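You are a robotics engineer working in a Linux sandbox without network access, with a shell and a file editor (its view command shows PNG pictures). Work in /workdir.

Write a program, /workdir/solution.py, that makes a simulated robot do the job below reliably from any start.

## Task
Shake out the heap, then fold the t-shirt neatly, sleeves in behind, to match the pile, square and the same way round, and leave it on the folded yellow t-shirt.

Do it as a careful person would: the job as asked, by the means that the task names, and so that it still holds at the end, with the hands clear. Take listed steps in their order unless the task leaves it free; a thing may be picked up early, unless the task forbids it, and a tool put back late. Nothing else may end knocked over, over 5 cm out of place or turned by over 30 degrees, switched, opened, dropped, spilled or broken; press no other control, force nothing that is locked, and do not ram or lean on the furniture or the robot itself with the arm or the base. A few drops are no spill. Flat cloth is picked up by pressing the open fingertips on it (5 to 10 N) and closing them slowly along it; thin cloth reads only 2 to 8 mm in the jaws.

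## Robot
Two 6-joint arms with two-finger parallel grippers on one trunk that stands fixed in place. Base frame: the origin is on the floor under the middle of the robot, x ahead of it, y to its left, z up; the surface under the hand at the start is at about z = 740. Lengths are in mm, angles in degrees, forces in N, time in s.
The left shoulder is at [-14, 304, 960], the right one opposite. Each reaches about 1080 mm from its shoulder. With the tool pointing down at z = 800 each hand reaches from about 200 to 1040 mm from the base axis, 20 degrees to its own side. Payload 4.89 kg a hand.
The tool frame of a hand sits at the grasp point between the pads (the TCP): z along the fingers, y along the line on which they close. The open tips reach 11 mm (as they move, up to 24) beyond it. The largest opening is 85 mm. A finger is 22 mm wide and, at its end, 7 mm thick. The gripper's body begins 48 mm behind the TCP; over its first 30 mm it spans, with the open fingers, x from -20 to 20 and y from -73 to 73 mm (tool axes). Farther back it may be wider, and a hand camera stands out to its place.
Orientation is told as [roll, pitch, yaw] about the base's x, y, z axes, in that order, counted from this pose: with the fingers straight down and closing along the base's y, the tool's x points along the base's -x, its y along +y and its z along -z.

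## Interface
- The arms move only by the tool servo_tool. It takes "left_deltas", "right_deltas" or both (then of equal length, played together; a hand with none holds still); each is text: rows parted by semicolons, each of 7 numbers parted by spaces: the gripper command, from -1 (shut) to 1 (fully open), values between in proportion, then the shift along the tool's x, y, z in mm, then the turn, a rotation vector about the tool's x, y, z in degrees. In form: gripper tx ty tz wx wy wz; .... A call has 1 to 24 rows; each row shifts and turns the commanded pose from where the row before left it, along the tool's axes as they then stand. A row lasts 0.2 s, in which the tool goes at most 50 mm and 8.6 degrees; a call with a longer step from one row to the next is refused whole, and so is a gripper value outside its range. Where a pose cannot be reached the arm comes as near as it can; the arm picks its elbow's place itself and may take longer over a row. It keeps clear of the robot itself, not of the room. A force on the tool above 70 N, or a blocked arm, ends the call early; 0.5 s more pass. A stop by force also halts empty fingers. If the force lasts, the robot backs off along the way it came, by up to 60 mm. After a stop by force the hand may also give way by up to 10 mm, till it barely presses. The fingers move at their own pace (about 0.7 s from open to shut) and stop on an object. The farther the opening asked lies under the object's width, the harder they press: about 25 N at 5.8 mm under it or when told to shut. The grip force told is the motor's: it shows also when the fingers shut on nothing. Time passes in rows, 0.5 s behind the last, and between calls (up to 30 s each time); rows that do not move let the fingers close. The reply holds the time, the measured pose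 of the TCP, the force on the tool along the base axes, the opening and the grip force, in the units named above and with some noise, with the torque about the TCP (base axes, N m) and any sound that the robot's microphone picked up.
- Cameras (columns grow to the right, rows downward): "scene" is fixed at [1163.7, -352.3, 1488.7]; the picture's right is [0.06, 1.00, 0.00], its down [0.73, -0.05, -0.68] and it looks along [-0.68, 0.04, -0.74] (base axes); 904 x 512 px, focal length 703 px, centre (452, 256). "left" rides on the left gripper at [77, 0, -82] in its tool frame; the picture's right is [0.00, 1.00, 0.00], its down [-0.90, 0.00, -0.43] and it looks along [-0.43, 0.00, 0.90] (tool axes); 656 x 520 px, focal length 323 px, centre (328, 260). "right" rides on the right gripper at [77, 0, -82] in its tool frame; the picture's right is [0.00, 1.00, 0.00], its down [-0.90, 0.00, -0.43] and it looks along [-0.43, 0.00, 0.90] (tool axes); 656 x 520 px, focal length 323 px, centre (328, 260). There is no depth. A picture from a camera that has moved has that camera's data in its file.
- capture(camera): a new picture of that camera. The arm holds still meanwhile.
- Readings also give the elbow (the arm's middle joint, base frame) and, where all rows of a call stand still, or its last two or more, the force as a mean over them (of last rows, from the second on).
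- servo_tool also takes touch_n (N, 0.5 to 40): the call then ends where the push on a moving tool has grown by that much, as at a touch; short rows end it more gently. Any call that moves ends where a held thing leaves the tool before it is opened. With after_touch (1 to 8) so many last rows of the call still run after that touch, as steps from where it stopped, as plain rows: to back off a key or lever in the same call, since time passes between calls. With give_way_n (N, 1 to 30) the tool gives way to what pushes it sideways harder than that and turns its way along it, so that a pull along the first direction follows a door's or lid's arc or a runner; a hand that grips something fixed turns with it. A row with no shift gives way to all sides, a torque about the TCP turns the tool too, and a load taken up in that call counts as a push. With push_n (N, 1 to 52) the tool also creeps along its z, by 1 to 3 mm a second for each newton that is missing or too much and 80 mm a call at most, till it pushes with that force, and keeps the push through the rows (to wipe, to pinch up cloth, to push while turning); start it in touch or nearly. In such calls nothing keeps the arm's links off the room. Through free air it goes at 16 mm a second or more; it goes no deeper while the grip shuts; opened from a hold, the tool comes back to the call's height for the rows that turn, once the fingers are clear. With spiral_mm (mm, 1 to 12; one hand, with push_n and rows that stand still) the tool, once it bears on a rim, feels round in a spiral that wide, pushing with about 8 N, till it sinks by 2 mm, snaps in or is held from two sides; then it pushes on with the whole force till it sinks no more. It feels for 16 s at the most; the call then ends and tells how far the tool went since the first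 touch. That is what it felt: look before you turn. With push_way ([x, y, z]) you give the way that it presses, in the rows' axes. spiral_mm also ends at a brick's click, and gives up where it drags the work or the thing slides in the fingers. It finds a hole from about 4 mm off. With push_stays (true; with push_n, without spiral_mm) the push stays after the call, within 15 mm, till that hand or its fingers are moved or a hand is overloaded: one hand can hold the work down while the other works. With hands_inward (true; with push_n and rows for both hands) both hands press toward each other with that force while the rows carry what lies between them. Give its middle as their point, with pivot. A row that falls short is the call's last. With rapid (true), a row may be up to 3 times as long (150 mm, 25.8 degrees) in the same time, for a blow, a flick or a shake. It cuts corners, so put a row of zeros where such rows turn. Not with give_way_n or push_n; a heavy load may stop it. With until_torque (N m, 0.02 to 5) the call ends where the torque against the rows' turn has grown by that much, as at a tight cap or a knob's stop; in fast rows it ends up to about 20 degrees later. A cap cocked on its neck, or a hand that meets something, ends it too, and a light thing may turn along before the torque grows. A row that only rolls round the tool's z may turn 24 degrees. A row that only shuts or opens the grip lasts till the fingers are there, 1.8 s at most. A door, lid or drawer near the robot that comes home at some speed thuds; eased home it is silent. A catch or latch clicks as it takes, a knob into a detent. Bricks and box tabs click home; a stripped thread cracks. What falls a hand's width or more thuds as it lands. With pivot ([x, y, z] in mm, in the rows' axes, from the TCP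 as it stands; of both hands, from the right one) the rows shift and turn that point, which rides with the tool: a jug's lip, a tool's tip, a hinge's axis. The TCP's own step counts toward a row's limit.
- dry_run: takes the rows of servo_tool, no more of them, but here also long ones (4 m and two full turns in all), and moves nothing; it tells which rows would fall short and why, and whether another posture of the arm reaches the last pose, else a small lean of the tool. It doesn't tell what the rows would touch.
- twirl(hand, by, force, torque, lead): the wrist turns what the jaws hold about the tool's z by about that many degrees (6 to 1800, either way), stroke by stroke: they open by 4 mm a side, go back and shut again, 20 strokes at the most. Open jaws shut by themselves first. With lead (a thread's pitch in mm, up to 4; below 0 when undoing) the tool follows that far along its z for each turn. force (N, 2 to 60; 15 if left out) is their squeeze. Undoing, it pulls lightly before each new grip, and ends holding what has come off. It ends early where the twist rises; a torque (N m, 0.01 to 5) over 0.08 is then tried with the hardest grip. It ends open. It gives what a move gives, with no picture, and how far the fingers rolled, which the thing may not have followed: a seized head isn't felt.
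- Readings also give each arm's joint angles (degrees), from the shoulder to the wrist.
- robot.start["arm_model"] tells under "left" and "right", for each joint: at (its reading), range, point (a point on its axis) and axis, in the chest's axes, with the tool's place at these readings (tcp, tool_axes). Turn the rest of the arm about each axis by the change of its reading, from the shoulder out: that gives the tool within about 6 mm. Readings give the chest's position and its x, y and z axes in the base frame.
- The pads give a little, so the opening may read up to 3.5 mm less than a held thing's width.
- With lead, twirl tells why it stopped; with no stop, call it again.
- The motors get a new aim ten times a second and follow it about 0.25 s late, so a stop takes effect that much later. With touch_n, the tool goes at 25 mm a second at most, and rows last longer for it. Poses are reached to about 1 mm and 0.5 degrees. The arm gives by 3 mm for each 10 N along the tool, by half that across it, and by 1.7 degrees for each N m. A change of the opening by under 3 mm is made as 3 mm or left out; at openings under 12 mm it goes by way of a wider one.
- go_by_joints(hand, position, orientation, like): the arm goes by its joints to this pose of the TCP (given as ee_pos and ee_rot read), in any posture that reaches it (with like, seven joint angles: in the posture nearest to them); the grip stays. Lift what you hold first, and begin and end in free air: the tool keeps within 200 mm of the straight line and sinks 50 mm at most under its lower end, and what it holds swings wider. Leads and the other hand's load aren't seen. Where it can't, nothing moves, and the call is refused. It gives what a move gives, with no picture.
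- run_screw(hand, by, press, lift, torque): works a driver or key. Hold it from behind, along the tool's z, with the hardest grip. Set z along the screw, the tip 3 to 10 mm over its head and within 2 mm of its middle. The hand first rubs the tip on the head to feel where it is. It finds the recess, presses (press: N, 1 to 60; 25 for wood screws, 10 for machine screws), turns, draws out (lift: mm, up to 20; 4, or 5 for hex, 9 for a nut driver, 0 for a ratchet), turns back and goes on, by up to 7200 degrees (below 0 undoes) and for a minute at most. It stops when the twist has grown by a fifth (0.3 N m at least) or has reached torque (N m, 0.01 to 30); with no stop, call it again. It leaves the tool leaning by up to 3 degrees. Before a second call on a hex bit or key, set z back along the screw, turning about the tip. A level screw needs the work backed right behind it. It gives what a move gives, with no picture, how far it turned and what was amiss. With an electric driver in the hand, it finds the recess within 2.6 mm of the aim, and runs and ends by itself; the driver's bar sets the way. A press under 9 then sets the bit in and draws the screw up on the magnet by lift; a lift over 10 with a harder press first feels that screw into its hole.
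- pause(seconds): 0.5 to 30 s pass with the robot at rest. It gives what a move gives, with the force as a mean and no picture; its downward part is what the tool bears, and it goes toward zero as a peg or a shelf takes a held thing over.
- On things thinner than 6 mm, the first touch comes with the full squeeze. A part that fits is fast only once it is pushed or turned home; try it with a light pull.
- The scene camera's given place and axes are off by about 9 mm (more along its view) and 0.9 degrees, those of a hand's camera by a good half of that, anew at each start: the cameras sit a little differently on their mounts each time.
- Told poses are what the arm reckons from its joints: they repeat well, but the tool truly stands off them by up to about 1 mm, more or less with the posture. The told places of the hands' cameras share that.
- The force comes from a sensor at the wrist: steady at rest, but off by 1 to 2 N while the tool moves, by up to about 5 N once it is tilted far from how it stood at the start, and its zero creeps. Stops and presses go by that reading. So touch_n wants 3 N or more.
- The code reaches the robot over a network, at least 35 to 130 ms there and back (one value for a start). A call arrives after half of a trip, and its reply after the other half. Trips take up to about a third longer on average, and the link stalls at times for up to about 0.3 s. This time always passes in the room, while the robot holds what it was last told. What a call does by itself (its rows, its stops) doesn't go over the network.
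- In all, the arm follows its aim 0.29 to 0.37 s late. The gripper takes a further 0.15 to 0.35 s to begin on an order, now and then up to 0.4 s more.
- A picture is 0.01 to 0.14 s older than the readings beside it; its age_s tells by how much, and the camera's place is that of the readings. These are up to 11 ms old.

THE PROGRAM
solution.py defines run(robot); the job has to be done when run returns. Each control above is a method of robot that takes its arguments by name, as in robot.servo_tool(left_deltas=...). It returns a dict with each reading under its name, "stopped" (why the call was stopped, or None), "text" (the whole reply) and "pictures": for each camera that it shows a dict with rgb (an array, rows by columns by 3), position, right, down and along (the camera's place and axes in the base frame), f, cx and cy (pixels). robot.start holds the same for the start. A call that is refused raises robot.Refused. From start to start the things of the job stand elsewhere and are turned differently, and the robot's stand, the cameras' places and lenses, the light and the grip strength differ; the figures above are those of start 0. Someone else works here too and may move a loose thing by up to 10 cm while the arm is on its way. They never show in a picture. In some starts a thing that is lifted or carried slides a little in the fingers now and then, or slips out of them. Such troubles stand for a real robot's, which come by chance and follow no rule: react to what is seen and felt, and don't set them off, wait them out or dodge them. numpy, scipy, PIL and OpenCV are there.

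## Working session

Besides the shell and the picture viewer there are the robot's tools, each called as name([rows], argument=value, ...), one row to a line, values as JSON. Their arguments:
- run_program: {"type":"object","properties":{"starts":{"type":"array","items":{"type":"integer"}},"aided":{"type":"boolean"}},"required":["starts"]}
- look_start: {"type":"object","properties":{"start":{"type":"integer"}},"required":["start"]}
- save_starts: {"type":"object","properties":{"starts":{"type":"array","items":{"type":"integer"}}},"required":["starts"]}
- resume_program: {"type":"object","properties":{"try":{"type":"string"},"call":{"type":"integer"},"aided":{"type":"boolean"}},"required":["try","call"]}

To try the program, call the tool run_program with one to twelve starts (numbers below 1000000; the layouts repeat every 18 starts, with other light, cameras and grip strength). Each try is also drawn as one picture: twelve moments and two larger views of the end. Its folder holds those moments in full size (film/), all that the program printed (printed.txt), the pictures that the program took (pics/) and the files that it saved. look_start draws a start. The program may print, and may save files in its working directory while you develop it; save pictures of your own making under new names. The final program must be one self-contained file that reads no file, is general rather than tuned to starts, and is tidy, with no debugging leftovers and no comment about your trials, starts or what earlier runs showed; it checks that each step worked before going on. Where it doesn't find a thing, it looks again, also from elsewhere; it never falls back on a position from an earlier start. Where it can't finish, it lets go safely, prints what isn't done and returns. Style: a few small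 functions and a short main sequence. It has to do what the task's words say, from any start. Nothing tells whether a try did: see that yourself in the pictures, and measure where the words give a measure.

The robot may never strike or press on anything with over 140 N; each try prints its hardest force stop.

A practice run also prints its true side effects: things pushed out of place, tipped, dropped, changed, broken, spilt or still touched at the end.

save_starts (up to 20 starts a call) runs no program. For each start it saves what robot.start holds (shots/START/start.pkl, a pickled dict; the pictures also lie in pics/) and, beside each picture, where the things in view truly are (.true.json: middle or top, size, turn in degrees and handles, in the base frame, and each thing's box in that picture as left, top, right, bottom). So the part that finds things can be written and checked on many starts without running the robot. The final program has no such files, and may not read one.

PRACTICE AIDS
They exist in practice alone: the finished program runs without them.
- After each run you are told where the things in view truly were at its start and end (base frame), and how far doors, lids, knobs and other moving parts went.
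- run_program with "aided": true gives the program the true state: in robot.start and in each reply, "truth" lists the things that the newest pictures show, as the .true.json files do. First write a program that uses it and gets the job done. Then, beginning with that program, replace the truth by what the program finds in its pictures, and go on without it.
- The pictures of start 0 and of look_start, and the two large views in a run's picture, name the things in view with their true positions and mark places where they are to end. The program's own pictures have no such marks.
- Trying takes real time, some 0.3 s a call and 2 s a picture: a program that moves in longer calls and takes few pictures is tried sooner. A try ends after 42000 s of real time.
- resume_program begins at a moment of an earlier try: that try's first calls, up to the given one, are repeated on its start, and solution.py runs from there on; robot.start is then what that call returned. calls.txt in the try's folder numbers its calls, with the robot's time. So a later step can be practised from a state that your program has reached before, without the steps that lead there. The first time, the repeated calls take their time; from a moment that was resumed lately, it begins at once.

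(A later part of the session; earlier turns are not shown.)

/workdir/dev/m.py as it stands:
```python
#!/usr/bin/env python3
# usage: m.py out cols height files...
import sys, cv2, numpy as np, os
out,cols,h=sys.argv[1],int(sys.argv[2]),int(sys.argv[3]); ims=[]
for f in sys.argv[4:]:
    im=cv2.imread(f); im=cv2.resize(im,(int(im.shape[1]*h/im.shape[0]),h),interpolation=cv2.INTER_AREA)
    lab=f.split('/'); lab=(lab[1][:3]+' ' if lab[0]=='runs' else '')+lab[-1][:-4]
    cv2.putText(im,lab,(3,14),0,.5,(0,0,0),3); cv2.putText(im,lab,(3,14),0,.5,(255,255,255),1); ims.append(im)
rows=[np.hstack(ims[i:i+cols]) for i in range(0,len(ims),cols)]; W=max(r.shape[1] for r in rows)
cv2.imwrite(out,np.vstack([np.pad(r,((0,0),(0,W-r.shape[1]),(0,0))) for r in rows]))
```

run_program(starts=[0,1,2,3,4,5,11,13], aided=true)

```text
start 0: the program ran to its end; ended at 112 s after 45 calls; force stops 0; side effects: none; picture: runs/007_start0/film.png
truly, at the start (base frame, mm): yellow pile top [809.0, -281.0, 791.0], turned -128.0 degrees; yellow printed t-shirt middle [572.0, -533.0, 770.0], its own corners (two of the hem, then the upper outer ends) [[627.0, -577.0, 742.0], [584.0, -543.0, 741.0], [618.0, -435.0, 741.0], [561.0, -629.0, 741.0]], the middle of its top edge [529.0, -453.0, 744.0], 20% lying open; folded yellow t-shirt middle [802.0, -282.0, 780.0], turned -127.0 degrees
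truly, at the end (base frame, mm): yellow pile top [809.0, -281.0, 791.0], turned -128.0 degrees; yellow printed t-shirt middle [621.0, -733.0, 758.0], its own corners (two of the hem, then the upper outer ends) [[639.0, -796.0, 774.0], [649.0, -881.0, 768.0], [611.0, -623.0, 757.0], [652.0, -632.0, 741.0]], the middle of its top edge [564.0, -580.0, 749.0], 32% lying open; folded yellow t-shirt middle [802.0, -282.0, 780.0], turned -127.0 degrees; folded yellow t-shirt middle [817.0, -283.0, 759.0], turned -130.0 degrees; stock board middle [809.0, -281.0, 744.0], turned -128.0 degrees
 [478.0, -136.0, 47.0]] slv [[489.0, -146.0, 54.0], [300.0, -30.0, 0.0]] neck [312.0, -57.0, 31.0] open 0.27 top 81 
tail [228. -42.] short by 173.72096393237038 tilt None inward -19.066188238113817
pick           t=60.0 wall=1234 | l [-130.  200.  261.] F[-0.3  0.6  0.1] w85.1 | r [ 331. -125.  500.] F[0.5 0.1 0.8] w85.1
      TRUE hem [[368.0, 11.0, 5.0], [517.0, -152.0, 28.0]] slv [[531.0, -175.0, 23.0], [322.0, -38.0, 0.0]] neck [340.0, -80.0, 30.0] open 0.3 top 57 
touch          t=64.7 wall=1284 | l [-130.  199.  260.] F[-0.1  0.6 -0.1] w85.1 | r [262. -50.  24.] F[ 0.4 -0.1  3. ] w45.1
pinched        t=72.4 wall=1412 | l [-130.  199.  260.] F[-0.   0.4  0. ] w85.1 | r [261. -50.  26.] F[ 0.  -1.4  7.1] w8.0
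hung           t=76.7 wall=1461 | l [-130.  199.  260.] F[-0.2  0.5 -0.3] w85.1 | r [ 86.  58. 569.] F[ 0.1  0.4 -0.5] w6.7
      TRUE hem [[90.0, 120.0, 185.0], [89.0, 8.0, 78.0]] slv [[100.0, 98.0, 185.0], [81.0, 100.0, 487.0]] neck [84.0, 121.0, 436.0] open 0.12 top 563 
trailed        t=80.8 wall=1501 | l [ 94.  56. 170.] F[-0.2  0.4 -0.3] w85.1 | r [ 479. -139.   91.] F[-0.1  0.2  0.2] w6.7
      TRUE hem [[228.0, 57.0, 1.0], [154.0, 6.0, 1.0]] slv [[254.0, 25.0, 3.0], [466.0, -83.0, 28.0]] neck [440.0, -46.0, 6.0] open 0.35 top 86 
tail [134. -32.] short by 85.42644566126833 tilt None inward -16.427105323615702
pick           t=85.5 wall=1529 | l [-130.  200.  260.] F[ 0.1  0.4 -0.7] w85.1 | r [ 330. -122.  500.] F[ 0.2 -0.5 -0.1] w85.1
      TRUE hem [[266.0, 49.0, 3.0], [189.0, -1.0, 1.0]] slv [[288.0, 10.0, 4.0], [503.0, -100.0, 10.0]] neck [472.0, -60.0, 4.0] open 0.37 top 52 
touch          t=89.2 wall=1543 | l [-130.  200.  260.] F[-0.6  0.7 -0.3] w85.1 | r [170. -44.  26.] F[ 0.6 -0.4  2.7] w45.1
pinched        t=97.0 wall=1629 | l [-130.  200.  260.] F[-0.3  0.4 -0.3] w85.1 | r [170. -44.  28.] F[0.4 0.5 8.3] w7.0
hung           t=101.3 wall=1659 | l [-130.  200.  260.] F[ 0.1  0.6 -0.2] w85.1 | r [ 86.  61. 567.] F[ 0.4 -0.1 -0.1] w6.1
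      TRUE hem [[43.0, 59.0, 398.0], [73.0, 41.0, 504.0]] slv [[137.0, 55.0, 195.0], [187.0, 76.0, 146.0]] neck [93.0, 57.0, 143.0] open 0.13 top 564 
trailed        t=106.1 wall=1691 | l [ 94.  56. 171.] F[ 0.3  0.6 -0.2] w85.1 | r [ 478. -138.   93.] F[ 0.  -0.1 -0.2] w6.1
      TRUE hem [[372.0, -96.0, 43.0], [457.0, -151.0, 54.0]] slv [[267.0, 4.0, 14.0], [305.0, 25.0, 0.0]] neck [204.0, 2.0, 7.0] open 0.28 top 90 
tail [180. -32.] short by 126.41274577393325 tilt None inward -19.997663376137837

start 1: the program ran to its end; ended at 100 s after 45 calls; force stops 0; side effects: none; picture: runs/007_start1/film.png
truly, at the start (base frame, mm): yellow pile top [831.0, -301.0, 791.0], turned -126.0 degrees; yellow printed t-shirt middle [572.0, -533.0, 770.0], its own corners (two of the hem, then the upper outer ends) [[627.0, -577.0, 742.0], [584.0, -543.0, 741.0], [618.0, -435.0, 741.0], [561.0, -629.0, 741.0]], the middle of its top edge [529.0, -453.0, 744.0], 20% lying open
truly, at the end (base frame, mm): yellow pile top [831.0, -301.0, 791.0], turned -126.0 degrees; yellow printed t-shirt middle [614.0, -759.0, 755.0], its own corners (two of the hem, then the upper outer ends) [[715.0, -885.0, 751.0], [597.0, -861.0, 770.0], [608.0, -571.0, 741.0], [659.0, -693.0, 741.0]], the middle of its top edge [475.0, -640.0, 743.0], 34% lying open; folded yellow t-shirt middle [824.0, -302.0, 780.0], turned -125.0 degrees
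-133.0, 54.0]] slv [[220.0, -52.0, 27.0], [220.0, 46.0, 0.0]] neck [184.0, -36.0, 12.0] open 0.33 top 81 
tail [204.  42.] short by 114.20160537372762 tilt None inward -43.44861854704394
pick           t=51.4 wall=1058 | l [-130.  200.  259.] F[ 0.  -0.3 -0.1] w85.1 | r [ 331. -123.  500.] F[-1.4  0.7  0.6] w85.1
      TRUE hem [[345.0, -20.0, 18.0], [532.0, -144.0, 25.0]] slv [[261.0, -63.0, 34.0], [236.0, 38.0, 0.0]] neck [202.0, -44.0, 12.0] open 0.36 top 44 
touch          t=55.4 wall=1095 | l [-130.  200.  260.] F[ 0.4 -0.1  0.1] w85.1 | r [176. -90.  22.] F[-0.6  0.1  1. ] w45.2
pinched        t=62.5 wall=1220 | l [-130.  200.  260.] F[ 0.1 -0.1  0.1] w85.1 | r [176. -90.  24.] F[-4.9  0.9 22.1] w4.9
hung           t=66.9 wall=1289 | l [-130.  200.  260.] F[ 0.5 -0.4 -0.8] w85.1 | r [ 86.  60. 568.] F[-1.1  0.2 -0.7] w4.9
      TRUE hem [[117.0, 57.0, 144.0], [124.0, -17.0, 126.0]] slv [[90.0, 102.0, 276.0], [63.0, 62.0, 384.0]] neck [88.0, 64.0, 519.0] open 0.09 top 564 
trailed        t=71.8 wall=1341 | l [ 94.  56. 171.] F[-0.4 -0.7 -0.5] w85.1 | r [ 479. -139.   92.] F[-1.7  0.3  0. ] w4.9
      TRUE hem [[230.0, 8.0, 0.0], [219.0, -58.0, 5.0]] slv [[355.0, 42.0, 6.0], [372.0, -79.0, 39.0]] neck [492.0, -110.0, 58.0] open 0.34 top 88 
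tail [172. -12.] short by 110.20488358563537 tilt None inward -7.559710866498814
pick           t=77.7 wall=1385 | l [-129.  200.  259.] F[ 0.5 -0.4 -0.1] w85.1 | r [ 331. -122.  500.] F[-1.1  0.6 -1.1] w85.1
      TRUE hem [[237.0, 6.0, 1.0], [229.0, -69.0, 4.0]] slv [[393.0, 40.0, 6.0], [405.0, -107.0, 29.0]] neck [579.0, -142.0, 6.0] open 0.41 top 52 
touch          t=82.0 wall=1405 | l [-130.  200.  260.] F[ 0.1 -0.4  0. ] w85.1 | r [214. -52.  23.] F[-2.1  0.4  2.6] w45.6
pinched        t=85.8 wall=1449 | l [-130.  200.  260.] F[ 0.1 -0.5  0. ] w85.1 | r [213. -52.  25.] F[0.3 0.8 8.4] w4.2
hung           t=90.2 wall=1495 | l [-130.  200.  260.] F[-0.1  0.6  0.3] w85.1 | r [ 88.  62. 567.] F[-0.6  0.4 -0.4] w4.2
      TRUE hem [[91.0, 88.0, 515.0], [47.0, 49.0, 432.0]] slv [[87.0, 93.0, 152.0], [187.0, 86.0, 243.0]] neck [58.0, -24.0, 174.0] open 0.12 top 576 
trailed        t=94.5 wall=1533 | l [ 94.  55. 170.] F[-0.3  0.1  0.6] w85.1 | r [ 478. -140.   92.] F[-2.   0.4 -0.3] w4.2
      TRUE hem [[479.0, -110.0, 45.0], [402.0, -142.0, 53.0]] slv [[230.0, 37.0, 0.0], [346.0, -12.0, 0.0]] neck [184.0, -102.0, 1.0] open 0.31 top 102 
tail [204.  38.] short by 116.0175673726858 tilt None inward -33.25959865187069

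start 2: the program ran to its end; ended at 115 s after 45 calls; force stops 0; side effects: none; picture: runs/007_start2/film.png
truly, at the start (base frame, mm): yellow pile top [853.0, -306.0, 791.0], turned -132.0 degrees; yellow printed t-shirt middle [602.0, -528.0, 770.0], its own corners (two of the hem, then the upper outer ends) [[546.0, -483.0, 742.0], [590.0, -518.0, 741.0], [556.0, -625.0, 741.0], [613.0, -432.0, 741.0]], the middle of its top edge [644.0, -608.0, 744.0], 20% lying open
truly, at the end (base frame, mm): yellow pile top [853.0, -306.0, 791.0], turned -132.0 degrees; yellow printed t-shirt middle [622.0, -755.0, 755.0], its own corners (two of the hem, then the upper outer ends) [[639.0, -794.0, 774.0], [668.0, -908.0, 757.0], [495.0, -637.0, 746.0], [673.0, -590.0, 741.0]], the middle of its top edge [489.0, -678.0, 746.0], 38% lying open
.0]] slv [[213.0, -40.0, 45.0], [280.0, 10.0, 0.0]] neck [146.0, -81.0, 17.0] open 0.36 top 85 
tail [138. -88.] short by 114.41393974343642 tilt None inward -25.844999466681045
pick           t=58.9 wall=1223 | l [-130.  201.  259.] F[ 0.5  0.1 -0.4] w85.1 | r [ 330. -124.  500.] F[-0.2 -0.4 -0.3] w85.1
      TRUE hem [[400.0, -91.0, 19.0], [540.0, -182.0, 32.0]] slv [[250.0, -71.0, 55.0], [281.0, 6.0, 0.0]] neck [163.0, -115.0, 17.0] open 0.41 top 63 
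touch          t=63.1 wall=1252 | l [-130.  200.  261.] F[ 0.7  0.6 -0.1] w85.1 | r [ 155. -119.   20.] F[0.6 0.  1. ] w45.2
pinched        t=74.7 wall=1374 | l [-130.  200.  261.] F[ 0.1 -0.1 -0.1] w85.1 | r [ 155. -118.   23.] F[-1.7  0.3  8.6] w4.4
hung           t=79.1 wall=1412 | l [-130.  200.  261.] F[ 0.5  0.2 -0.5] w85.1 | r [ 88.  59. 568.] F[-0.1  0.1  0.3] w4.4
      TRUE hem [[175.0, 34.0, 138.0], [87.0, 28.0, 123.0]] slv [[78.0, 91.0, 314.0], [77.0, 118.0, 374.0]] neck [102.0, 55.0, 565.0] open 0.09 top 569 
trailed        t=84.0 wall=1455 | l [ 94.  57. 171.] F[ 0.5 -0.1 -0.2] w85.1 | r [ 478. -138.   91.] F[-0.1  0.3 -0.1] w4.4
      TRUE hem [[270.0, -21.0, 1.0], [194.0, -30.0, 5.0]] slv [[343.0, -23.0, 30.0], [398.0, -11.0, 11.0]] neck [492.0, -143.0, 89.0] open 0.33 top 92 
tail [176. -18.] short by 116.49285268082612 tilt None inward -32.46746363429851
pick           t=89.6 wall=1493 | l [-129.  199.  259.] F[ 0.7 -0.4 -0.4] w85.1 | r [ 330. -123.  499.] F[ 0.2  0.6 -0.4] w85.1
      TRUE hem [[273.0, -23.0, 1.0], [211.0, -59.0, 5.0]] slv [[392.0, -16.0, 20.0], [454.0, -13.0, 7.0]] neck [573.0, -182.0, 8.0] open 0.39 top 50 
touch          t=93.7 wall=1509 | l [-130.  200.  260.] F[0.5 0.2 0. ] w85.1 | r [187. -60.  23.] F[ 0.6 -0.1  2.5] w45.2
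pinched        t=101.0 wall=1576 | l [-130.  200.  260.] F[0.6 0.3 0. ] w85.1 | r [187. -60.  25.] F[-1.  -0.   8.1] w5.1
hung           t=105.4 wall=1616 | l [-130.  200.  260.] F[ 0.5  0.1 -0.7] w85.1 | r [ 87.  61. 567.] F[ 0.1 -0.1  0. ] w4.8
      TRUE hem [[68.0, 55.0, 407.0], [90.0, 47.0, 522.0]] slv [[32.0, 59.0, 205.0], [135.0, 117.0, 172.0]] neck [66.0, -25.0, 167.0] open 0.13 top 568 
trailed        t=109.6 wall=1649 | l [ 94.  56. 170.] F[ 0.5  0.5 -0.7] w85.1 | r [ 480. -139.   91.] F[-0.1 -0.6 -0.1] w4.8
      TRUE hem [[370.0, -110.0, 27.0], [476.0, -153.0, 58.0]] slv [[188.0, -72.0, 4.0], [294.0, 69.0, 0.0]] neck [219.0, -116.0, 14.0] open 0.34 top 93 
tail [196. -80.] short by 162.4603941484454 tilt None inward -4.819303032806381

start 3: the program ran to its end; ended at 91 s after 45 calls; force stops 0; side effects: none; picture: runs/007_start3/film.png
truly, at the start (base frame, mm): yellow pile top [831.0, -298.0, 791.0], turned -147.0 degrees; yellow printed t-shirt middle [572.0, -533.0, 770.0], its own corners (two of the hem, then the upper outer ends) [[627.0, -577.0, 742.0], [584.0, -543.0, 741.0], [618.0, -435.0, 741.0], [561.0, -629.0, 741.0]], the middle of its top edge [529.0, -453.0, 744.0], 20% lying open
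truly, at the end (base frame, mm): yellow pile top [831.0, -298.0, 791.0], turned -147.0 degrees; yellow printed t-shirt middle [617.0, -721.0, 751.0], its own corners (two of the hem, then the upper outer ends) [[526.0, -510.0, 742.0], [673.0, -605.0, 766.0], [675.0, -896.0, 765.0], [591.0, -626.0, 741.0]], the middle of its top edge [532.0, -825.0, 742.0], 46% lying open; folded yellow t-shirt middle [825.0, -296.0, 780.0], turned -146.0 degrees
110.0, 0.0]] slv [[469.0, -138.0, 36.0], [215.0, 49.0, 0.0]] neck [339.0, -86.0, 1.0] open 0.28 top 107 
tail [200.  60.] short by 102.46575028166231 tilt None inward -42.62416857571142
pick           t=49.5 wall=910 | l [-131.  200.  260.] F[-0.6 -0.4 -0.2] w85.0 | r [ 329. -122.  500.] F[-0.8  0.3  0.3] w85.0
      TRUE hem [[298.0, -44.0, 1.0], [335.0, -129.0, 1.0]] slv [[509.0, -158.0, 15.0], [256.0, 37.0, 0.0]] neck [371.0, -105.0, 1.0] open 0.31 top 53 
touch          t=54.4 wall=959 | l [-129.  200.  260.] F[-0.2 -0.1 -0.3] w85.0 | r [241.  42.  21.] F[-0.8  0.2  1. ] w45.2
pinched        t=57.1 wall=1002 | l [-129.  200.  260.] F[-0.3 -0.  -0.3] w85.0 | r [242.  43.  23.] F[1.3 0.8 4.9] w3.5
hung           t=61.5 wall=1095 | l [-129.  200.  260.] F[-0.3 -0.4 -0.2] w85.0 | r [ 86.  60. 568.] F[-0.5  0.2 -0.2] w3.1
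      TRUE hem [[59.0, 105.0, 309.0], [161.0, -3.0, 145.0]] slv [[141.0, 108.0, 137.0], [100.0, 54.0, 545.0]] neck [73.0, 42.0, 323.0] open 0.12 top 579 
trailed        t=65.5 wall=1179 | l [ 94.  55. 170.] F[-0.8 -0.2 -0.1] w85.0 | r [ 477. -139.   91.] F[-0.4  0.1  0.1] w3.1
      TRUE hem [[309.0, -28.0, 41.0], [284.0, -74.0, 1.0]] slv [[251.0, 60.0, 2.0], [491.0, -145.0, 67.0]] neck [316.0, -84.0, 36.0] open 0.29 top 101 
tail [224.  46.] short by 130.2057738585368 tilt None inward -28.403562542162415
pick           t=70.5 wall=1256 | l [-130.  201.  259.] F[-0.4 -0.3 -0.2] w85.0 | r [ 329. -122.  500.] F[-0.7 -0.1  0.3] w85.0
      TRUE hem [[352.0, -49.0, 25.0], [293.0, -75.0, 1.0]] slv [[264.0, 59.0, 2.0], [539.0, -192.0, 23.0]] neck [341.0, -99.0, 30.0] open 0.36 top 49 
touch          t=74.3 wall=1291 | l [-130.  200.  260.] F[-0.6 -0.3 -0.2] w85.0 | r [253.  37.  25.] F[-0.6  0.1  2.6] w45.2
pinched        t=77.4 wall=1334 | l [-130.  200.  260.] F[-0.4 -0.4 -0.3] w85.0 | r [253.  38.  27.] F[0.4 0.8 4.8] w4.3
hung           t=81.8 wall=1382 | l [-130.  200.  260.] F[-0.3 -0.4 -0.1] w85.0 | r [ 87.  57. 569.] F[-0.2  0.1 -0.3] w4.3
      TRUE hem [[99.0, 37.0, 82.0], [153.0, 122.0, 238.0]] slv [[89.0, 57.0, 534.0], [144.0, 11.0, 138.0]] neck [44.0, 34.0, 371.0] open 0.12 top 567 
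trailed        t=85.8 wall=1425 | l [ 94.  55. 170.] F[ 0.2 -0.4  0.3] w85.0 | r [ 476. -139.   89.] F[-0.6  0.4  0.2] w4.3
      TRUE hem [[132.0, 13.0, 1.0], [284.0, 55.0, 26.0]] slv [[478.0, -140.0, 54.0], [264.0, -21.0, 0.0]] neck [360.0, -197.0, 1.0] open 0.42 top 86 
tail [134.  20.] short by 61.818939674811894 tilt 45.0 inward -13.689805885498918

start 4: the program ran to its end; ended at 110 s after 45 calls; force stops 0; side effects: none; picture: runs/007_start4/film.png
truly, at the start (base frame, mm): yellow pile top [811.0, -295.0, 791.0], turned -128.0 degrees; yellow printed t-shirt middle [602.0, -528.0, 770.0], its own corners (two of the hem, then the upper outer ends) [[546.0, -483.0, 742.0], [590.0, -518.0, 741.0], [556.0, -625.0, 741.0], [613.0, -432.0, 741.0]], the middle of its top edge [644.0, -608.0, 744.0], 20% lying open
truly, at the end (base frame, mm): yellow pile top [811.0, -295.0, 791.0], turned -128.0 degrees; yellow printed t-shirt middle [615.0, -719.0, 756.0], its own corners (two of the hem, then the upper outer ends) [[729.0, -912.0, 752.0], [573.0, -789.0, 760.0], [638.0, -580.0, 741.0], [610.0, -685.0, 741.0]], the middle of its top edge [555.0, -552.0, 755.0], 36% lying open; folded yellow t-shirt middle [804.0, -295.0, 780.0], turned -127.0 degrees; folded yellow t-shirt middle [819.0, -296.0, 759.0], turned -130.0 degrees; stock board middle [811.0, -295.0, 744.0], turned -128.0 degrees
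62.0]] slv [[187.0, -53.0, 58.0], [221.0, -11.0, 0.0]] neck [199.0, -12.0, 3.0] open 0.33 top 80 
tail [144.  -8.] short by 83.44073890940288 tilt None inward -45.56876800931019
pick           t=56.3 wall=1051 | l [-129.  199.  259.] F[-1.3 -0.5 -0.2] w85.2 | r [ 331. -120.  498.] F[-1.1  0.2 -1.6] w85.2
      TRUE hem [[413.0, 3.0, 1.0], [544.0, -163.0, 21.0]] slv [[230.0, -90.0, 58.0], [225.0, -25.0, 0.0]] neck [211.0, -35.0, 6.0] open 0.36 top 72 
touch          t=60.5 wall=1092 | l [-131.  200.  260.] F[-0.9  0.1 -0.2] w85.2 | r [150. -93.  21.] F[-0.4  1.1  0.5] w45.1
pinched        t=67.8 wall=1215 | l [-131.  200.  260.] F[-1.1  0.1 -0.1] w85.2 | r [149. -93.  23.] F[-1.6  0.6  8. ] w2.4
hung           t=72.2 wall=1274 | l [-131.  200.  260.] F[-1.1  0.1 -0.3] w85.2 | r [ 88.  59. 568.] F[-0.6 -0.1 -0.9] w2.4
      TRUE hem [[105.0, 71.0, 187.0], [160.0, 6.0, 120.0]] slv [[68.0, 74.0, 244.0], [69.0, 23.0, 439.0]] neck [85.0, 49.0, 496.0] open 0.12 top 579 
trailed        t=77.1 wall=1323 | l [ 94.  56. 170.] F[-0.6  0.4 -0.1] w85.2 | r [ 475. -139.   90.] F[-0.8 -0.2 -0.9] w2.4
      TRUE hem [[219.0, 4.0, 11.0], [234.0, -36.0, 2.0]] slv [[245.0, -17.0, 36.0], [390.0, -150.0, 31.0]] neck [448.0, -134.0, 46.0] open 0.28 top 102 
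tail [210. -18.] short by 146.78707450323063 tilt None inward -36.766024611130184
pick           t=81.9 wall=1358 | l [-130.  200.  260.] F[-0.6 -0.  -0.6] w85.2 | r [ 329. -122.  499.] F[-0.6 -0.6 -0.5] w85.2
      TRUE hem [[237.0, -15.0, 12.0], [242.0, -45.0, 1.0]] slv [[288.0, -33.0, 39.0], [418.0, -169.0, 25.0]] neck [493.0, -146.0, 19.0] open 0.34 top 49 
touch          t=85.9 wall=1377 | l [-130.  200.  260.] F[-0.9  0.8 -0.6] w85.2 | r [216. -81.  25.] F[-1.  -0.8  1.8] w45.1
pinched        t=93.6 wall=1454 | l [-130.  200.  260.] F[-1.1  0.8 -0.2] w85.2 | r [217. -81.  26.] F[-1.1 -0.5  7.6] w5.2
hung           t=98.8 wall=1494 | l [-130.  200.  260.] F[-0.8  0.2 -0.7] w85.2 | r [ 86.  59. 567.] F[-1.3  0.1 -1.3] w2.4
      TRUE hem [[83.0, 91.0, 515.0], [59.0, 14.0, 392.0]] slv [[155.0, 119.0, 129.0], [176.0, 35.0, 208.0]] neck [52.0, 56.0, 142.0] open 0.12 top 562 
trailed        t=103.7 wall=1529 | l [ 94.  55. 171.] F[-1.1  0.4 -0.2] w85.2 | r [ 475. -143.   92.] F[-1.3  0.4 -1. ] w2.4
      TRUE hem [[490.0, -97.0, 58.0], [341.0, -134.0, 27.0]] slv [[259.0, 58.0, 0.0], [305.0, -37.0, 0.0]] neck [165.0, 14.0, 14.0] open 0.32 top 87 
tail [160.  16.] short by 86.80107130266765 tilt None inward -31.400458433344358

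start 5: the program ran to its end; ended at 104 s after 45 calls; force stops 0; side effects: none; picture: runs/007_start5/film.png
truly, at the start (base frame, mm): yellow pile top [834.0, -291.0, 791.0], turned -115.0 degrees; yellow printed t-shirt middle [572.0, -533.0, 770.0], its own corners (two of the hem, then the upper outer ends) [[627.0, -577.0, 742.0], [584.0, -543.0, 741.0], [618.0, -435.0, 741.0], [561.0, -629.0, 741.0]], the middle of its top edge [529.0, -453.0, 744.0], 20% lying open
truly, at the end (base frame, mm): yellow pile top [834.0, -291.0, 791.0], turned -115.0 degrees; yellow printed t-shirt middle [603.0, -678.0, 752.0], its own corners (two of the hem, then the upper outer ends) [[603.0, -663.0, 759.0], [694.0, -910.0, 766.0], [611.0, -593.0, 749.0], [642.0, -516.0, 741.0]], the middle of its top edge [475.0, -550.0, 759.0], 40% lying open; folded yellow t-shirt middle [828.0, -293.0, 780.0], turned -114.0 degrees
.0], [447.0, -112.0, 40.0]] slv [[352.0, -35.0, 31.0], [273.0, 55.0, 0.0]] neck [276.0, -144.0, 1.0] open 0.32 top 111 
tail [258.  60.] short by 154.14412868458766 tilt None inward -18.056204030576254
pick           t=54.6 wall=1002 | l [-130.  200.  260.] F[0.4 0.4 0.9] w85.3 | r [ 330. -120.  500.] F[-0.8 -0.2  1.1] w85.3
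      TRUE hem [[349.0, -23.0, 12.0], [488.0, -124.0, 21.0]] slv [[395.0, -63.0, 25.0], [274.0, 57.0, 0.0]] neck [289.0, -152.0, 1.0] open 0.41 top 56 
touch          t=58.7 wall=1031 | l [-129.  200.  259.] F[-0.3  0.3  0.8] w85.3 | r [284.  63.  23.] F[-0.3 -0.1  2.4] w45.5
pinched        t=62.7 wall=1112 | l [-129.  200.  259.] F[-0.2  0.4  0.7] w85.3 | r [285.  63.  25.] F[-0.6 -0.   5.4] w3.5
hung           t=67.1 wall=1194 | l [-129.  200.  259.] F[0.1 0.1 1.1] w85.3 | r [ 84.  58. 568.] F[ 0.   0.  -0.7] w3.5
      TRUE hem [[182.0, -4.0, 240.0], [102.0, 98.0, 74.0]] slv [[149.0, -12.0, 93.0], [83.0, 58.0, 542.0]] neck [50.0, 35.0, 321.0] open 0.12 top 561 
trailed        t=72.2 wall=1273 | l [ 94.  55. 170.] F[-0.1  0.3  0.5] w85.3 | r [ 478. -136.   91.] F[-0.2 -0.2 -0.3] w3.5
      TRUE hem [[329.0, -57.0, 2.0], [158.0, 103.0, 1.0]] slv [[198.0, -34.0, 9.0], [478.0, -136.0, 65.0]] neck [320.0, -67.0, 48.0] open 0.36 top 84 
tail [158. 102.] short by 45.97587527668989 tilt 43.0 inward -50.91747577713763
pick           t=78.0 wall=1329 | l [-131.  199.  259.] F[0.1 0.7 1. ] w85.3 | r [ 331. -122.  500.] F[-0.6 -0.4  0.9] w85.3
      TRUE hem [[351.0, -74.0, 1.0], [206.0, 103.0, 1.0]] slv [[219.0, -37.0, 8.0], [555.0, -155.0, 20.0]] neck [357.0, -86.0, 33.0] open 0.4 top 57 
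touch          t=82.2 wall=1343 | l [-130.  201.  260.] F[0.1 0.4 0.9] w85.3 | r [211.  90.  22.] F[-0.5  0.1  2.1] w45.5
pinched        t=89.8 wall=1401 | l [-130.  201.  260.] F[-0.1  0.2  1.1] w85.3 | r [212.  90.  24.] F[-1.4 -0.4  6.3] w3.5
hung           t=94.3 wall=1442 | l [-130.  201.  260.] F[0.1 0.5 1. ] w85.3 | r [ 85.  59. 567.] F[-0.   0.3 -0.2] w3.5
      TRUE hem [[98.0, 74.0, 275.0], [77.0, 63.0, 544.0]] slv [[111.0, 97.0, 217.0], [196.0, 109.0, 65.0]] neck [37.0, 22.0, 117.0] open 0.13 top 561 
trailed        t=98.4 wall=1481 | l [ 94.  55. 171.] F[0.1 0.6 1.4] w85.3 | r [ 477. -140.   91.] F[-0.2  0.4 -0.1] w3.5
      TRUE hem [[280.0, -24.0, 19.0], [469.0, -136.0, 68.0]] slv [[246.0, 20.0, 4.0], [225.0, 89.0, 0.0]] neck [117.0, -49.0, 22.0] open 0.35 top 85 
tail [158.  32.] short by 77.75521025845816 tilt None inward -30.273479334208453

start 11: the program ran to its end; ended at 76 s after 36 calls; force stops 0; side effects: none; picture: runs/007_start11/film.png
truly, at the start (base frame, mm): yellow pile top [856.0, -297.0, 791.0], turned -130.0 degrees; yellow printed t-shirt middle [602.0, -528.0, 770.0], its own corners (two of the hem, then the upper outer ends) [[546.0, -483.0, 742.0], [590.0, -518.0, 741.0], [556.0, -625.0, 741.0], [613.0, -432.0, 741.0]], the middle of its top edge [644.0, -608.0, 744.0], 20% lying open
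truly, at the end (base frame, mm): yellow pile top [856.0, -297.0, 791.0], turned -130.0 degrees; yellow printed t-shirt middle [527.0, -713.0, 754.0], its own corners (two of the hem, then the upper outer ends) [[630.0, -809.0, 742.0], [642.0, -894.0, 754.0], [574.0, -687.0, 766.0], [470.0, -538.0, 749.0]], the middle of its top edge [490.0, -578.0, 741.0], 39% lying open
tilt None inward -28.579017958820945
pick           t=31.7 wall=657 | l [-131.  200.  260.] F[-1.9 -1.1  0.2] w85.3 | r [ 332. -124.  501.] F[1.2 1.3 0. ] w85.3
      TRUE hem [[406.0, -11.0, 1.0], [223.0, -78.0, 1.0]] slv [[248.0, -32.0, 5.0], [524.0, -162.0, 13.0]] neck [433.0, -49.0, 0.0] open 0.38 top 42 
touch          t=35.7 wall=705 | l [-130.  201.  260.] F[-1.4 -1.3  0.6] w85.3 | r [222. -78.  22.] F[0.1 0.4 1.9] w45.2
pinched        t=42.8 wall=868 | l [-131.  201.  260.] F[-1.9 -1.3  0.3] w85.3 | r [222. -78.  24.] F[0.6 0.6 7.6] w4.4
hung           t=47.3 wall=950 | l [-130.  201.  260.] F[-1.6 -0.9  0.5] w85.3 | r [ 89.  58. 569.] F[-0.2  0.4  0. ] w4.4
      TRUE hem [[119.0, 124.0, 308.0], [97.0, 53.0, 545.0]] slv [[82.0, 86.0, 201.0], [141.0, 13.0, 85.0]] neck [129.0, 28.0, 126.0] open 0.12 top 559 
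trailed        t=51.5 wall=1026 | l [ 94.  55. 170.] F[-1.5 -1.2  0.3] w85.3 | r [ 479. -138.   91.] F[0.1 0.4 0.1] w4.4
      TRUE hem [[361.0, 22.0, 3.0], [486.0, -143.0, 67.0]] slv [[229.0, 33.0, 30.0], [183.0, 8.0, 0.0]] neck [205.0, -11.0, 15.0] open 0.38 top 81 
tail [100. -32.] short by 55.13222383886382 tilt 36.0 inward -6.883721588808903
touch          t=55.1 wall=1087 | l [101. -32.  24.] F[-2.3 -2.   2.1] w45.2 | r [ 479. -139.   90.] F[-0.   0.4  0.2] w4.4
pinched        t=63.0 wall=1236 | l [100. -32.  26.] F[-2.2 -1.3  3.7] w5.4 | r [ 479. -139.   90.] F[-0.   0.4  0.1] w4.4
lifted         t=64.8 wall=1266 | l [ 82. -65. 141.] F[-2.3 -1.6 -0.1] w5.1 | r [ 460. -170.  177.] F[ 0.2 -0.1 -0.5] w4.4
      TRUE hem [[390.0, -34.0, 8.0], [468.0, -174.0, 153.0]] slv [[270.0, -28.0, 38.0], [99.0, -41.0, 58.0]] neck [143.0, -22.0, 39.0] open 0.38 top 167 
taut 394       t=66.9 wall=1294 | l [ 82. -65. 141.] F[-2.1 -1.8 -0.3] w5.1 | r [ 464. -174.  184.] F[-0.2  0.5 -0.2] w4.4
      TRUE hem [[393.0, -37.0, 9.0], [472.0, -178.0, 161.0]] slv [[277.0, -34.0, 35.0], [100.0, -43.0, 57.0]] neck [144.0, -28.0, 37.0] open 0.38 top 175 
laid           t=68.9 wall=1313 | l [ 82. -65. 141.] F[-2.4 -2.1 -0.3] w5.1 | r [ 448. -193.  256.] F[ 0.2  0.6 -0.1] w4.4
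diag           t=74.2 wall=1332 | l [ 81. -64. 143.] F[-2.8 -2.  -0.2] w70.4 | r [ 329. -122.  500.] F[ 0.3  1.8 -0.1] w85.3
      TRUE hem [[431.0, -127.0, 1.0], [499.0, -178.0, 13.0]] slv [[305.0, -80.0, 25.0], [126.0, -48.0, 8.0]] neck [168.0, -62.0, 0.0] open 0.39 top 45 
diag2          t=75.4 wall=1334 | l [ 80. -64. 144.] F[-2.5 -2.6  0.2] w70.4 | r [ 330. -122.  401.] F[0.4 1.3 0.1] w85.3

start 13: the program ran to its end; ended at 114 s after 45 calls; force stops 0; side effects: none; picture: runs/007_start13/film.png
truly, at the start (base frame, mm): yellow pile top [831.0, -266.0, 791.0], turned -145.0 degrees; yellow printed t-shirt middle [602.0, -528.0, 770.0], its own corners (two of the hem, then the upper outer ends) [[547.0, -483.0, 742.0], [590.0, -518.0, 741.0], [556.0, -625.0, 741.0], [613.0, -432.0, 741.0]], the middle of its top edge [644.0, -608.0, 744.0], 20% lying open; folded yellow t-shirt middle [824.0, -265.0, 780.0], turned -144.0 degrees
truly, at the end (base frame, mm): yellow pile top [831.0, -266.0, 791.0], turned -145.0 degrees; yellow printed t-shirt middle [596.0, -948.0, 761.0], its own corners (two of the hem, then the upper outer ends) [[663.0, -878.0, 744.0], [532.0, -741.0, 742.0], [543.0, -886.0, 741.0], [597.0, -941.0, 792.0]], the middle of its top edge [595.0, -1090.0, 742.0], 30% lying open
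          t=60.7 wall=1290 | l [-130.  199.  260.] F[-0.7 -0.3  0.5] w85.2 | r [ 328. -122.  499.] F[ 0.6 -0.1 -0.5] w85.2
      TRUE hem [[394.0, -91.0, 19.0], [532.0, -157.0, 20.0]] slv [[268.0, -42.0, 58.0], [246.0, 64.0, 0.0]] neck [188.0, -72.0, 19.0] open 0.42 top 61 
touch          t=64.8 wall=1306 | l [-130.  200.  260.] F[-0.8 -0.3  0.2] w85.2 | r [250.  57.  24.] F[-0.8 -0.5  2.3] w45.2
pinched        t=68.3 wall=1339 | l [-130.  200.  260.] F[-1.1 -0.3  0.5] w85.2 | r [250.  57.  25.] F[1.1 1.  7. ] w3.2
hung           t=72.8 wall=1387 | l [-130.  200.  260.] F[-0.9 -0.1  0.3] w85.2 | r [ 85.  59. 569.] F[-0.4 -0.1  0. ] w3.2
      TRUE hem [[158.0, 9.0, 229.0], [98.0, 86.0, 76.0]] slv [[88.0, 0.0, 97.0], [80.0, 62.0, 558.0]] neck [72.0, 79.0, 331.0] open 0.12 top 563 
trailed        t=77.2 wall=1433 | l [ 94.  55. 170.] F[-0.4 -0.2 -0.1] w85.2 | r [ 478. -139.   90.] F[-0.4 -0.3 -0.3] w3.2
      TRUE hem [[299.0, -43.0, 9.0], [159.0, 71.0, 1.0]] slv [[143.0, -45.0, 0.0], [473.0, -136.0, 79.0]] neck [349.0, -30.0, 27.0] open 0.39 top 85 
tail [136.  60.] short by 45.441332733606764 tilt 38.0 inward -19.946462355439767
touch          t=80.8 wall=1475 | l [136.  60.  22.] F[-0.5  0.2  1.7] w45.2 | r [ 478. -139.   90.] F[-0.8 -0.4  0. ] w3.2
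pinched        t=96.9 wall=1637 | l [135.  60.  24.] F[-0.8 -0.6  5.3] w2.4 | r [ 478. -139.   91.] F[-0.9 -0.4  0.1] w3.2
lifted         t=99.3 wall=1657 | l [ 60. -91. 266.] F[-0.9  0.1  0.6] w2.4 | r [ 429. -220.  312.] F[-0.6 -0.1 -0.9] w3.2
      TRUE hem [[278.0, -130.0, 41.0], [84.0, -104.0, 232.0]] slv [[125.0, -115.0, 71.0], [424.0, -218.0, 301.0]] neck [283.0, -168.0, 190.0] open 0.23 top 307 
taut 515       t=105.5 wall=1710 | l [ 62. -90. 266.] F[ 1.1 -0.4  1. ] w2.0 | r [ 548. -258.  347.] F[-2.9  0.6 -1.1] w3.2
      TRUE hem [[336.0, -154.0, 123.0], [95.0, -100.0, 236.0]] slv [[267.0, -177.0, 0.0], [543.0, -256.0, 335.0]] neck [480.0, -269.0, 122.0] open 0.2 top 342 
laid           t=106.8 wall=1720 | l [  55. -102.  291.] F[ 0.8 -0.5  0.9] w2.0 | r [ 540. -258.  374.] F[-2.5  1.  -0.8] w3.2
diag           t=111.9 wall=1739 | l [  54. -101.  291.] F[-1.1 -0.1  1.1] w70.4 | r [ 464. -208.  427.] F[ 0.1 -0.5  0.1] w85.2
      TRUE hem [[503.0, -152.0, 3.0], [313.0, -148.0, 1.0]] slv [[423.0, -243.0, 0.0], [501.0, -243.0, 51.0]] neck [604.0, -350.0, 1.0] open 0.3 top 70 
diag2          t=113.3 wall=1740 | l [  54. -101.  291.] F[-0.9  0.2  0.9] w70.4 | r [ 464. -208.  427.] F[-0.1 -0.6  0.2] w85.2
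```

```bash
cd /workdir; ls -la --time-style=full-iso runs | tail -9 | cut -c35-
```

```text
7-01-02 21:42:32.089090893 +0000 006_start4
7-01-02 22:24:27.601182833 +0000 007_start0
7-01-02 22:21:52.553177166 +0000 007_start1
7-01-02 22:18:27.089169657 +0000 007_start11
7-01-02 22:24:41.409183338 +0000 007_start13
7-01-02 22:23:41.309181141 +0000 007_start2
7-01-02 22:20:10.049173420 +0000 007_start3
7-01-02 22:22:25.737178379 +0000 007_start4
7-01-02 22:20:43.837174655 +0000 007_start5
```

```bash
cd /workdir; tail -14 runs/007_start13/calls.txt; grep -hE "^(pick|touch|pinched|tail|hung)" runs/007_start11/printed.txt | cut -c1-40,80-140 | head -5; python3 - <<'E'
import glob,re
for d in sorted(glob.glob('/workdir/runs/007*')):
    L=open(d+'/printed.txt').read().split('\n'); print(d[-7:])
    for i,l in enumerate(L):
        if l.startswith('hung'): print('   ',l.split()[-1],L[i+1][11:].split('open')[0])
E
dev/m.py dev/v.png 4 250 runs/007_start13/film/{09,10,11}*.png runs/007_start11/film/{08,09,10}*.png runs/007_start13/pics/*_scene.png
```

```text
32 77.3 s capture
33 79.0 s servo_tool
34 80.8 s servo_tool
35 96.9 s servo_tool
36 99.3 s servo_tool
37 105.5 s servo_tool
38 105.6 s capture
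39 106.8 s servo_tool
40 108.8 s servo_tool
41 109.8 s servo_tool
42 111.9 s servo_tool
43 112.0 s capture
44 113.3 s servo_tool
45 113.4 s capture
pick           t=5.8 wall=8 | l [-131.   [200.  60. 330.] F[-0.4 -1.6  0.1] w85.3
touch          t=10.5 wall=64 | l [-130. r [135. 115.  24.] F[-0.5  0.2  2.1] w45.2
pinched        t=18.2 wall=308 | l [-130| r [134. 115.  27.] F[-0.4  0.1  6.8] w7.5
hung           t=22.7 wall=424 | l [-129| r [ 88.  60. 568.] F[ 0.1  1.1 -0.3] w7.1
tail [194. -52.] short by 147.966647107345
_start0
    w8.0 hem [[56.0, 10.0, 312.0], [108.0, 97.0, 152.0]] slv [[100.0, 67.0, 163.0], [74.0, 63.0, 533.0]] neck [13.0, 40.0, 354.0] 
    w7.0 hem [[77.0, 108.0, 289.0], [85.0, 57.0, 518.0]] slv [[95.0, 50.0, 532.0], [187.0, 16.0, 118.0]] neck [46.0, 53.0, 306.0] 
    w6.7 hem [[90.0, 120.0, 185.0], [89.0, 8.0, 78.0]] slv [[100.0, 98.0, 185.0], [81.0, 100.0, 487.0]] neck [84.0, 121.0, 436.0] 
    w6.1 hem [[43.0, 59.0, 398.0], [73.0, 41.0, 504.0]] slv [[137.0, 55.0, 195.0], [187.0, 76.0, 146.0]] neck [93.0, 57.0, 143.0] 
_start1
    w6.8 hem [[56.0, 11.0, 316.0], [99.0, 109.0, 154.0]] slv [[88.0, 72.0, 159.0], [80.0, 56.0, 528.0]] neck [32.0, 28.0, 345.0] 
    w3.4 hem [[76.0, 103.0, 290.0], [83.0, 64.0, 532.0]] slv [[71.0, 22.0, 239.0], [181.0, 65.0, 97.0]] neck [90.0, 18.0, 149.0] 
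    w4.9 hem [[117.0, 57.0, 144.0], [124.0, -17.0, 126.0]] slv [[90.0, 102.0, 276.0], [63.0, 62.0, 384.0]] neck [88.0, 64.0, 519.0] 
    w4.2 hem [[91.0, 88.0, 515.0], [47.0, 49.0, 432.0]] slv [[87.0, 93.0, 152.0], [187.0, 86.0, 243.0]] neck [58.0, -24.0, 174.0] 
start11
    w7.1 hem [[136.0, 93.0, 313.0], [81.0, 4.0, 154.0]] slv [[90.0, 38.0, 164.0], [90.0, 56.0, 533.0]] neck [158.0, 79.0, 354.0] 
    w4.4 hem [[119.0, 124.0, 308.0], [97.0, 53.0, 545.0]] slv [[82.0, 86.0, 201.0], [141.0, 13.0, 85.0]] neck [129.0, 28.0, 126.0] 
start13
    w7.6 hem [[140.0, 96.0, 311.0], [70.0, 12.0, 147.0]] slv [[92.0, 38.0, 159.0], [90.0, 57.0, 533.0]] neck [153.0, 75.0, 351.0] 
    w6.0 hem [[61.0, 37.0, 373.0], [88.0, 57.0, 541.0]] slv [[70.0, 100.0, 222.0], [138.0, 118.0, 125.0]] neck [59.0, 16.0, 157.0] 
    w3.2 hem [[158.0, 9.0, 229.0], [98.0, 86.0, 76.0]] slv [[88.0, 0.0, 97.0], [80.0, 62.0, 558.0]] neck [72.0, 79.0, 331.0] 
_start2
    w7.2 hem [[141.0, 98.0, 312.0], [71.0, 15.0, 145.0]] slv [[92.0, 42.0, 160.0], [90.0, 57.0, 535.0]] neck [157.0, 75.0, 354.0] 
    w5.1 hem [[80.0, 66.0, 358.0], [93.0, 54.0, 552.0]] slv [[99.0, 74.0, 205.0], [190.0, 54.0, 122.0]] neck [42.0, 54.0, 152.0] 
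    w4.4 hem [[175.0, 34.0, 138.0], [87.0, 28.0, 123.0]] slv [[78.0, 91.0, 314.0], [77.0, 118.0, 374.0]] neck [102.0, 55.0, 565.0] 
    w4.8 hem [[68.0, 55.0, 407.0], [90.0, 47.0, 522.0]] slv [[32.0, 59.0, 205.0], [135.0, 117.0, 172.0]] neck [66.0, -25.0, 167.0] 
_start3
    w4.3 hem [[23.0, 58.0, 299.0], [156.0, 66.0, 137.0]] slv [[112.0, 49.0, 131.0], [78.0, 66.0, 532.0]] neck [13.0, 66.0, 321.0] 
    w2.3 hem [[147.0, 38.0, 133.0], [137.0, -6.0, 298.0]] slv [[96.0, 44.0, 508.0], [99.0, 103.0, 139.0]] neck [136.0, -3.0, 331.0] 
    w3.1 hem [[59.0, 105.0, 309.0], [161.0, -3.0, 145.0]] slv [[141.0, 108.0, 137.0], [100.0, 54.0, 545.0]] neck [73.0, 42.0, 323.0] 
    w4.3 hem [[99.0, 37.0, 82.0], [153.0, 122.0, 238.0]] slv [[89.0, 57.0, 534.0], [144.0, 11.0, 138.0]] neck [44.0, 34.0, 371.0] 
_start4
    w6.8 hem [[151.0, 66.0, 303.0], [35.0, 50.0, 132.0]] slv [[83.0, 53.0, 129.0], [99.0, 54.0, 533.0]] neck [158.0, 65.0, 323.0] 
    w3.6 hem [[102.0, 102.0, 316.0], [100.0, 64.0, 541.0]] slv [[54.0, 76.0, 216.0], [153.0, -4.0, 92.0]] neck [111.0, 54.0, 134.0] 
    w2.4 hem [[105.0, 71.0, 187.0], [160.0, 6.0, 120.0]] slv [[68.0, 74.0, 244.0], [69.0, 23.0, 439.0]] neck [85.0, 49.0, 496.0] 
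    w2.4 hem [[83.0, 91.0, 515.0], [59.0, 14.0, 392.0]] slv [[155.0, 119.0, 129.0], [176.0, 35.0, 208.0]] neck [52.0, 56.0, 142.0] 
_start5
    w4.3 hem [[22.0, 54.0, 277.0], [152.0, 81.0, 115.0]] slv [[110.0, 59.0, 121.0], [71.0, 69.0, 533.0]] neck [12.0, 42.0, 319.0] 
    w2.9 hem [[140.0, 55.0, 278.0], [80.0, 66.0, 485.0]] slv [[84.0, 66.0, 350.0], [156.0, 110.0, 164.0]] neck [80.0, -53.0, 273.0] 
    w3.5 hem [[182.0, -4.0, 240.0], [102.0, 98.0, 74.0]] slv [[149.0, -12.0, 93.0], [83.0, 58.0, 542.0]] neck [50.0, 35.0, 321.0] 
    w3.5 hem [[98.0, 74.0, 275.0], [77.0, 63.0, 544.0]] slv [[111.0, 97.0, 217.0], [196.0, 109.0, 65.0]] neck [37.0, 22.0, 117.0] 
```

View /workdir/dev/v.png

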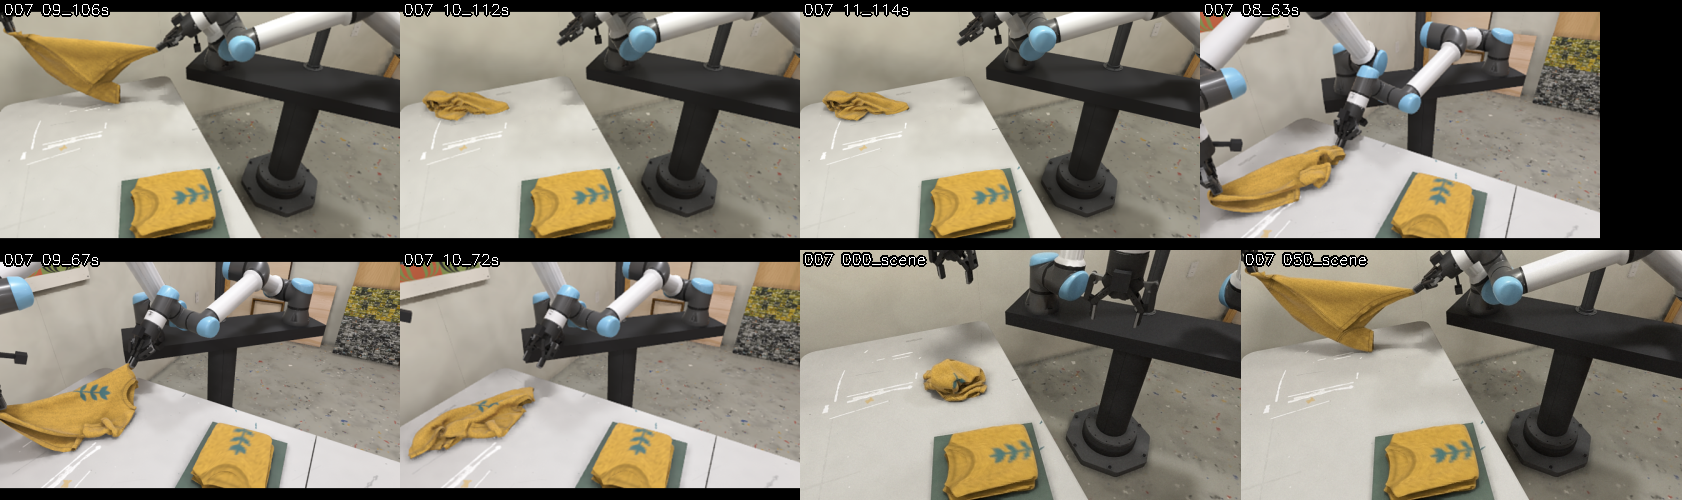

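```bash
cd /workdir; cat > dev/mk.py <<'E'
#!/usr/bin/env python3
# montage of map pictures: out cols scale files  (crop to work area)
import sys, cv2, numpy as np
out,cols,sc=sys.argv[1],int(sys.argv[2]),float(sys.argv[3]); ims=[]
for f in sys.argv[4:]:
    im=cv2.imread(f)[35:400,205:535]; im=cv2.resize(im,None,fx=sc,fy=sc,interpolation=cv2.INTER_AREA if sc<1 else cv2.INTER_CUBIC)
    lab=f.split('/'); lab=lab[-2].replace('_start',':')+' '+lab[-1][1:-4]
    cv2.putText(im,lab,(3,12),0,.4,(0,0,0),3); cv2.putText(im,lab,(3,12),0,.4,(255,255,255),1); ims.append(im)
rows=[np.hstack(ims[i:i+cols]) for i in range(0,len(ims),cols)]; W=max(r.shape[1] for r in rows)
cv2.imwrite(out,np.vstack([np.pad(r,((0,0),(0,W-r.shape[1]),(0,0))) for r in rows]))
E
chmod +x dev/mk.py; dev/mk.py dev/v.png 6 0.85 $(for s in 1 3 5; do ls runs/007_start$s/k*_{pick,tail}.png | sort | sed -n '3,8p'; done)
```

```text
(no output)
```

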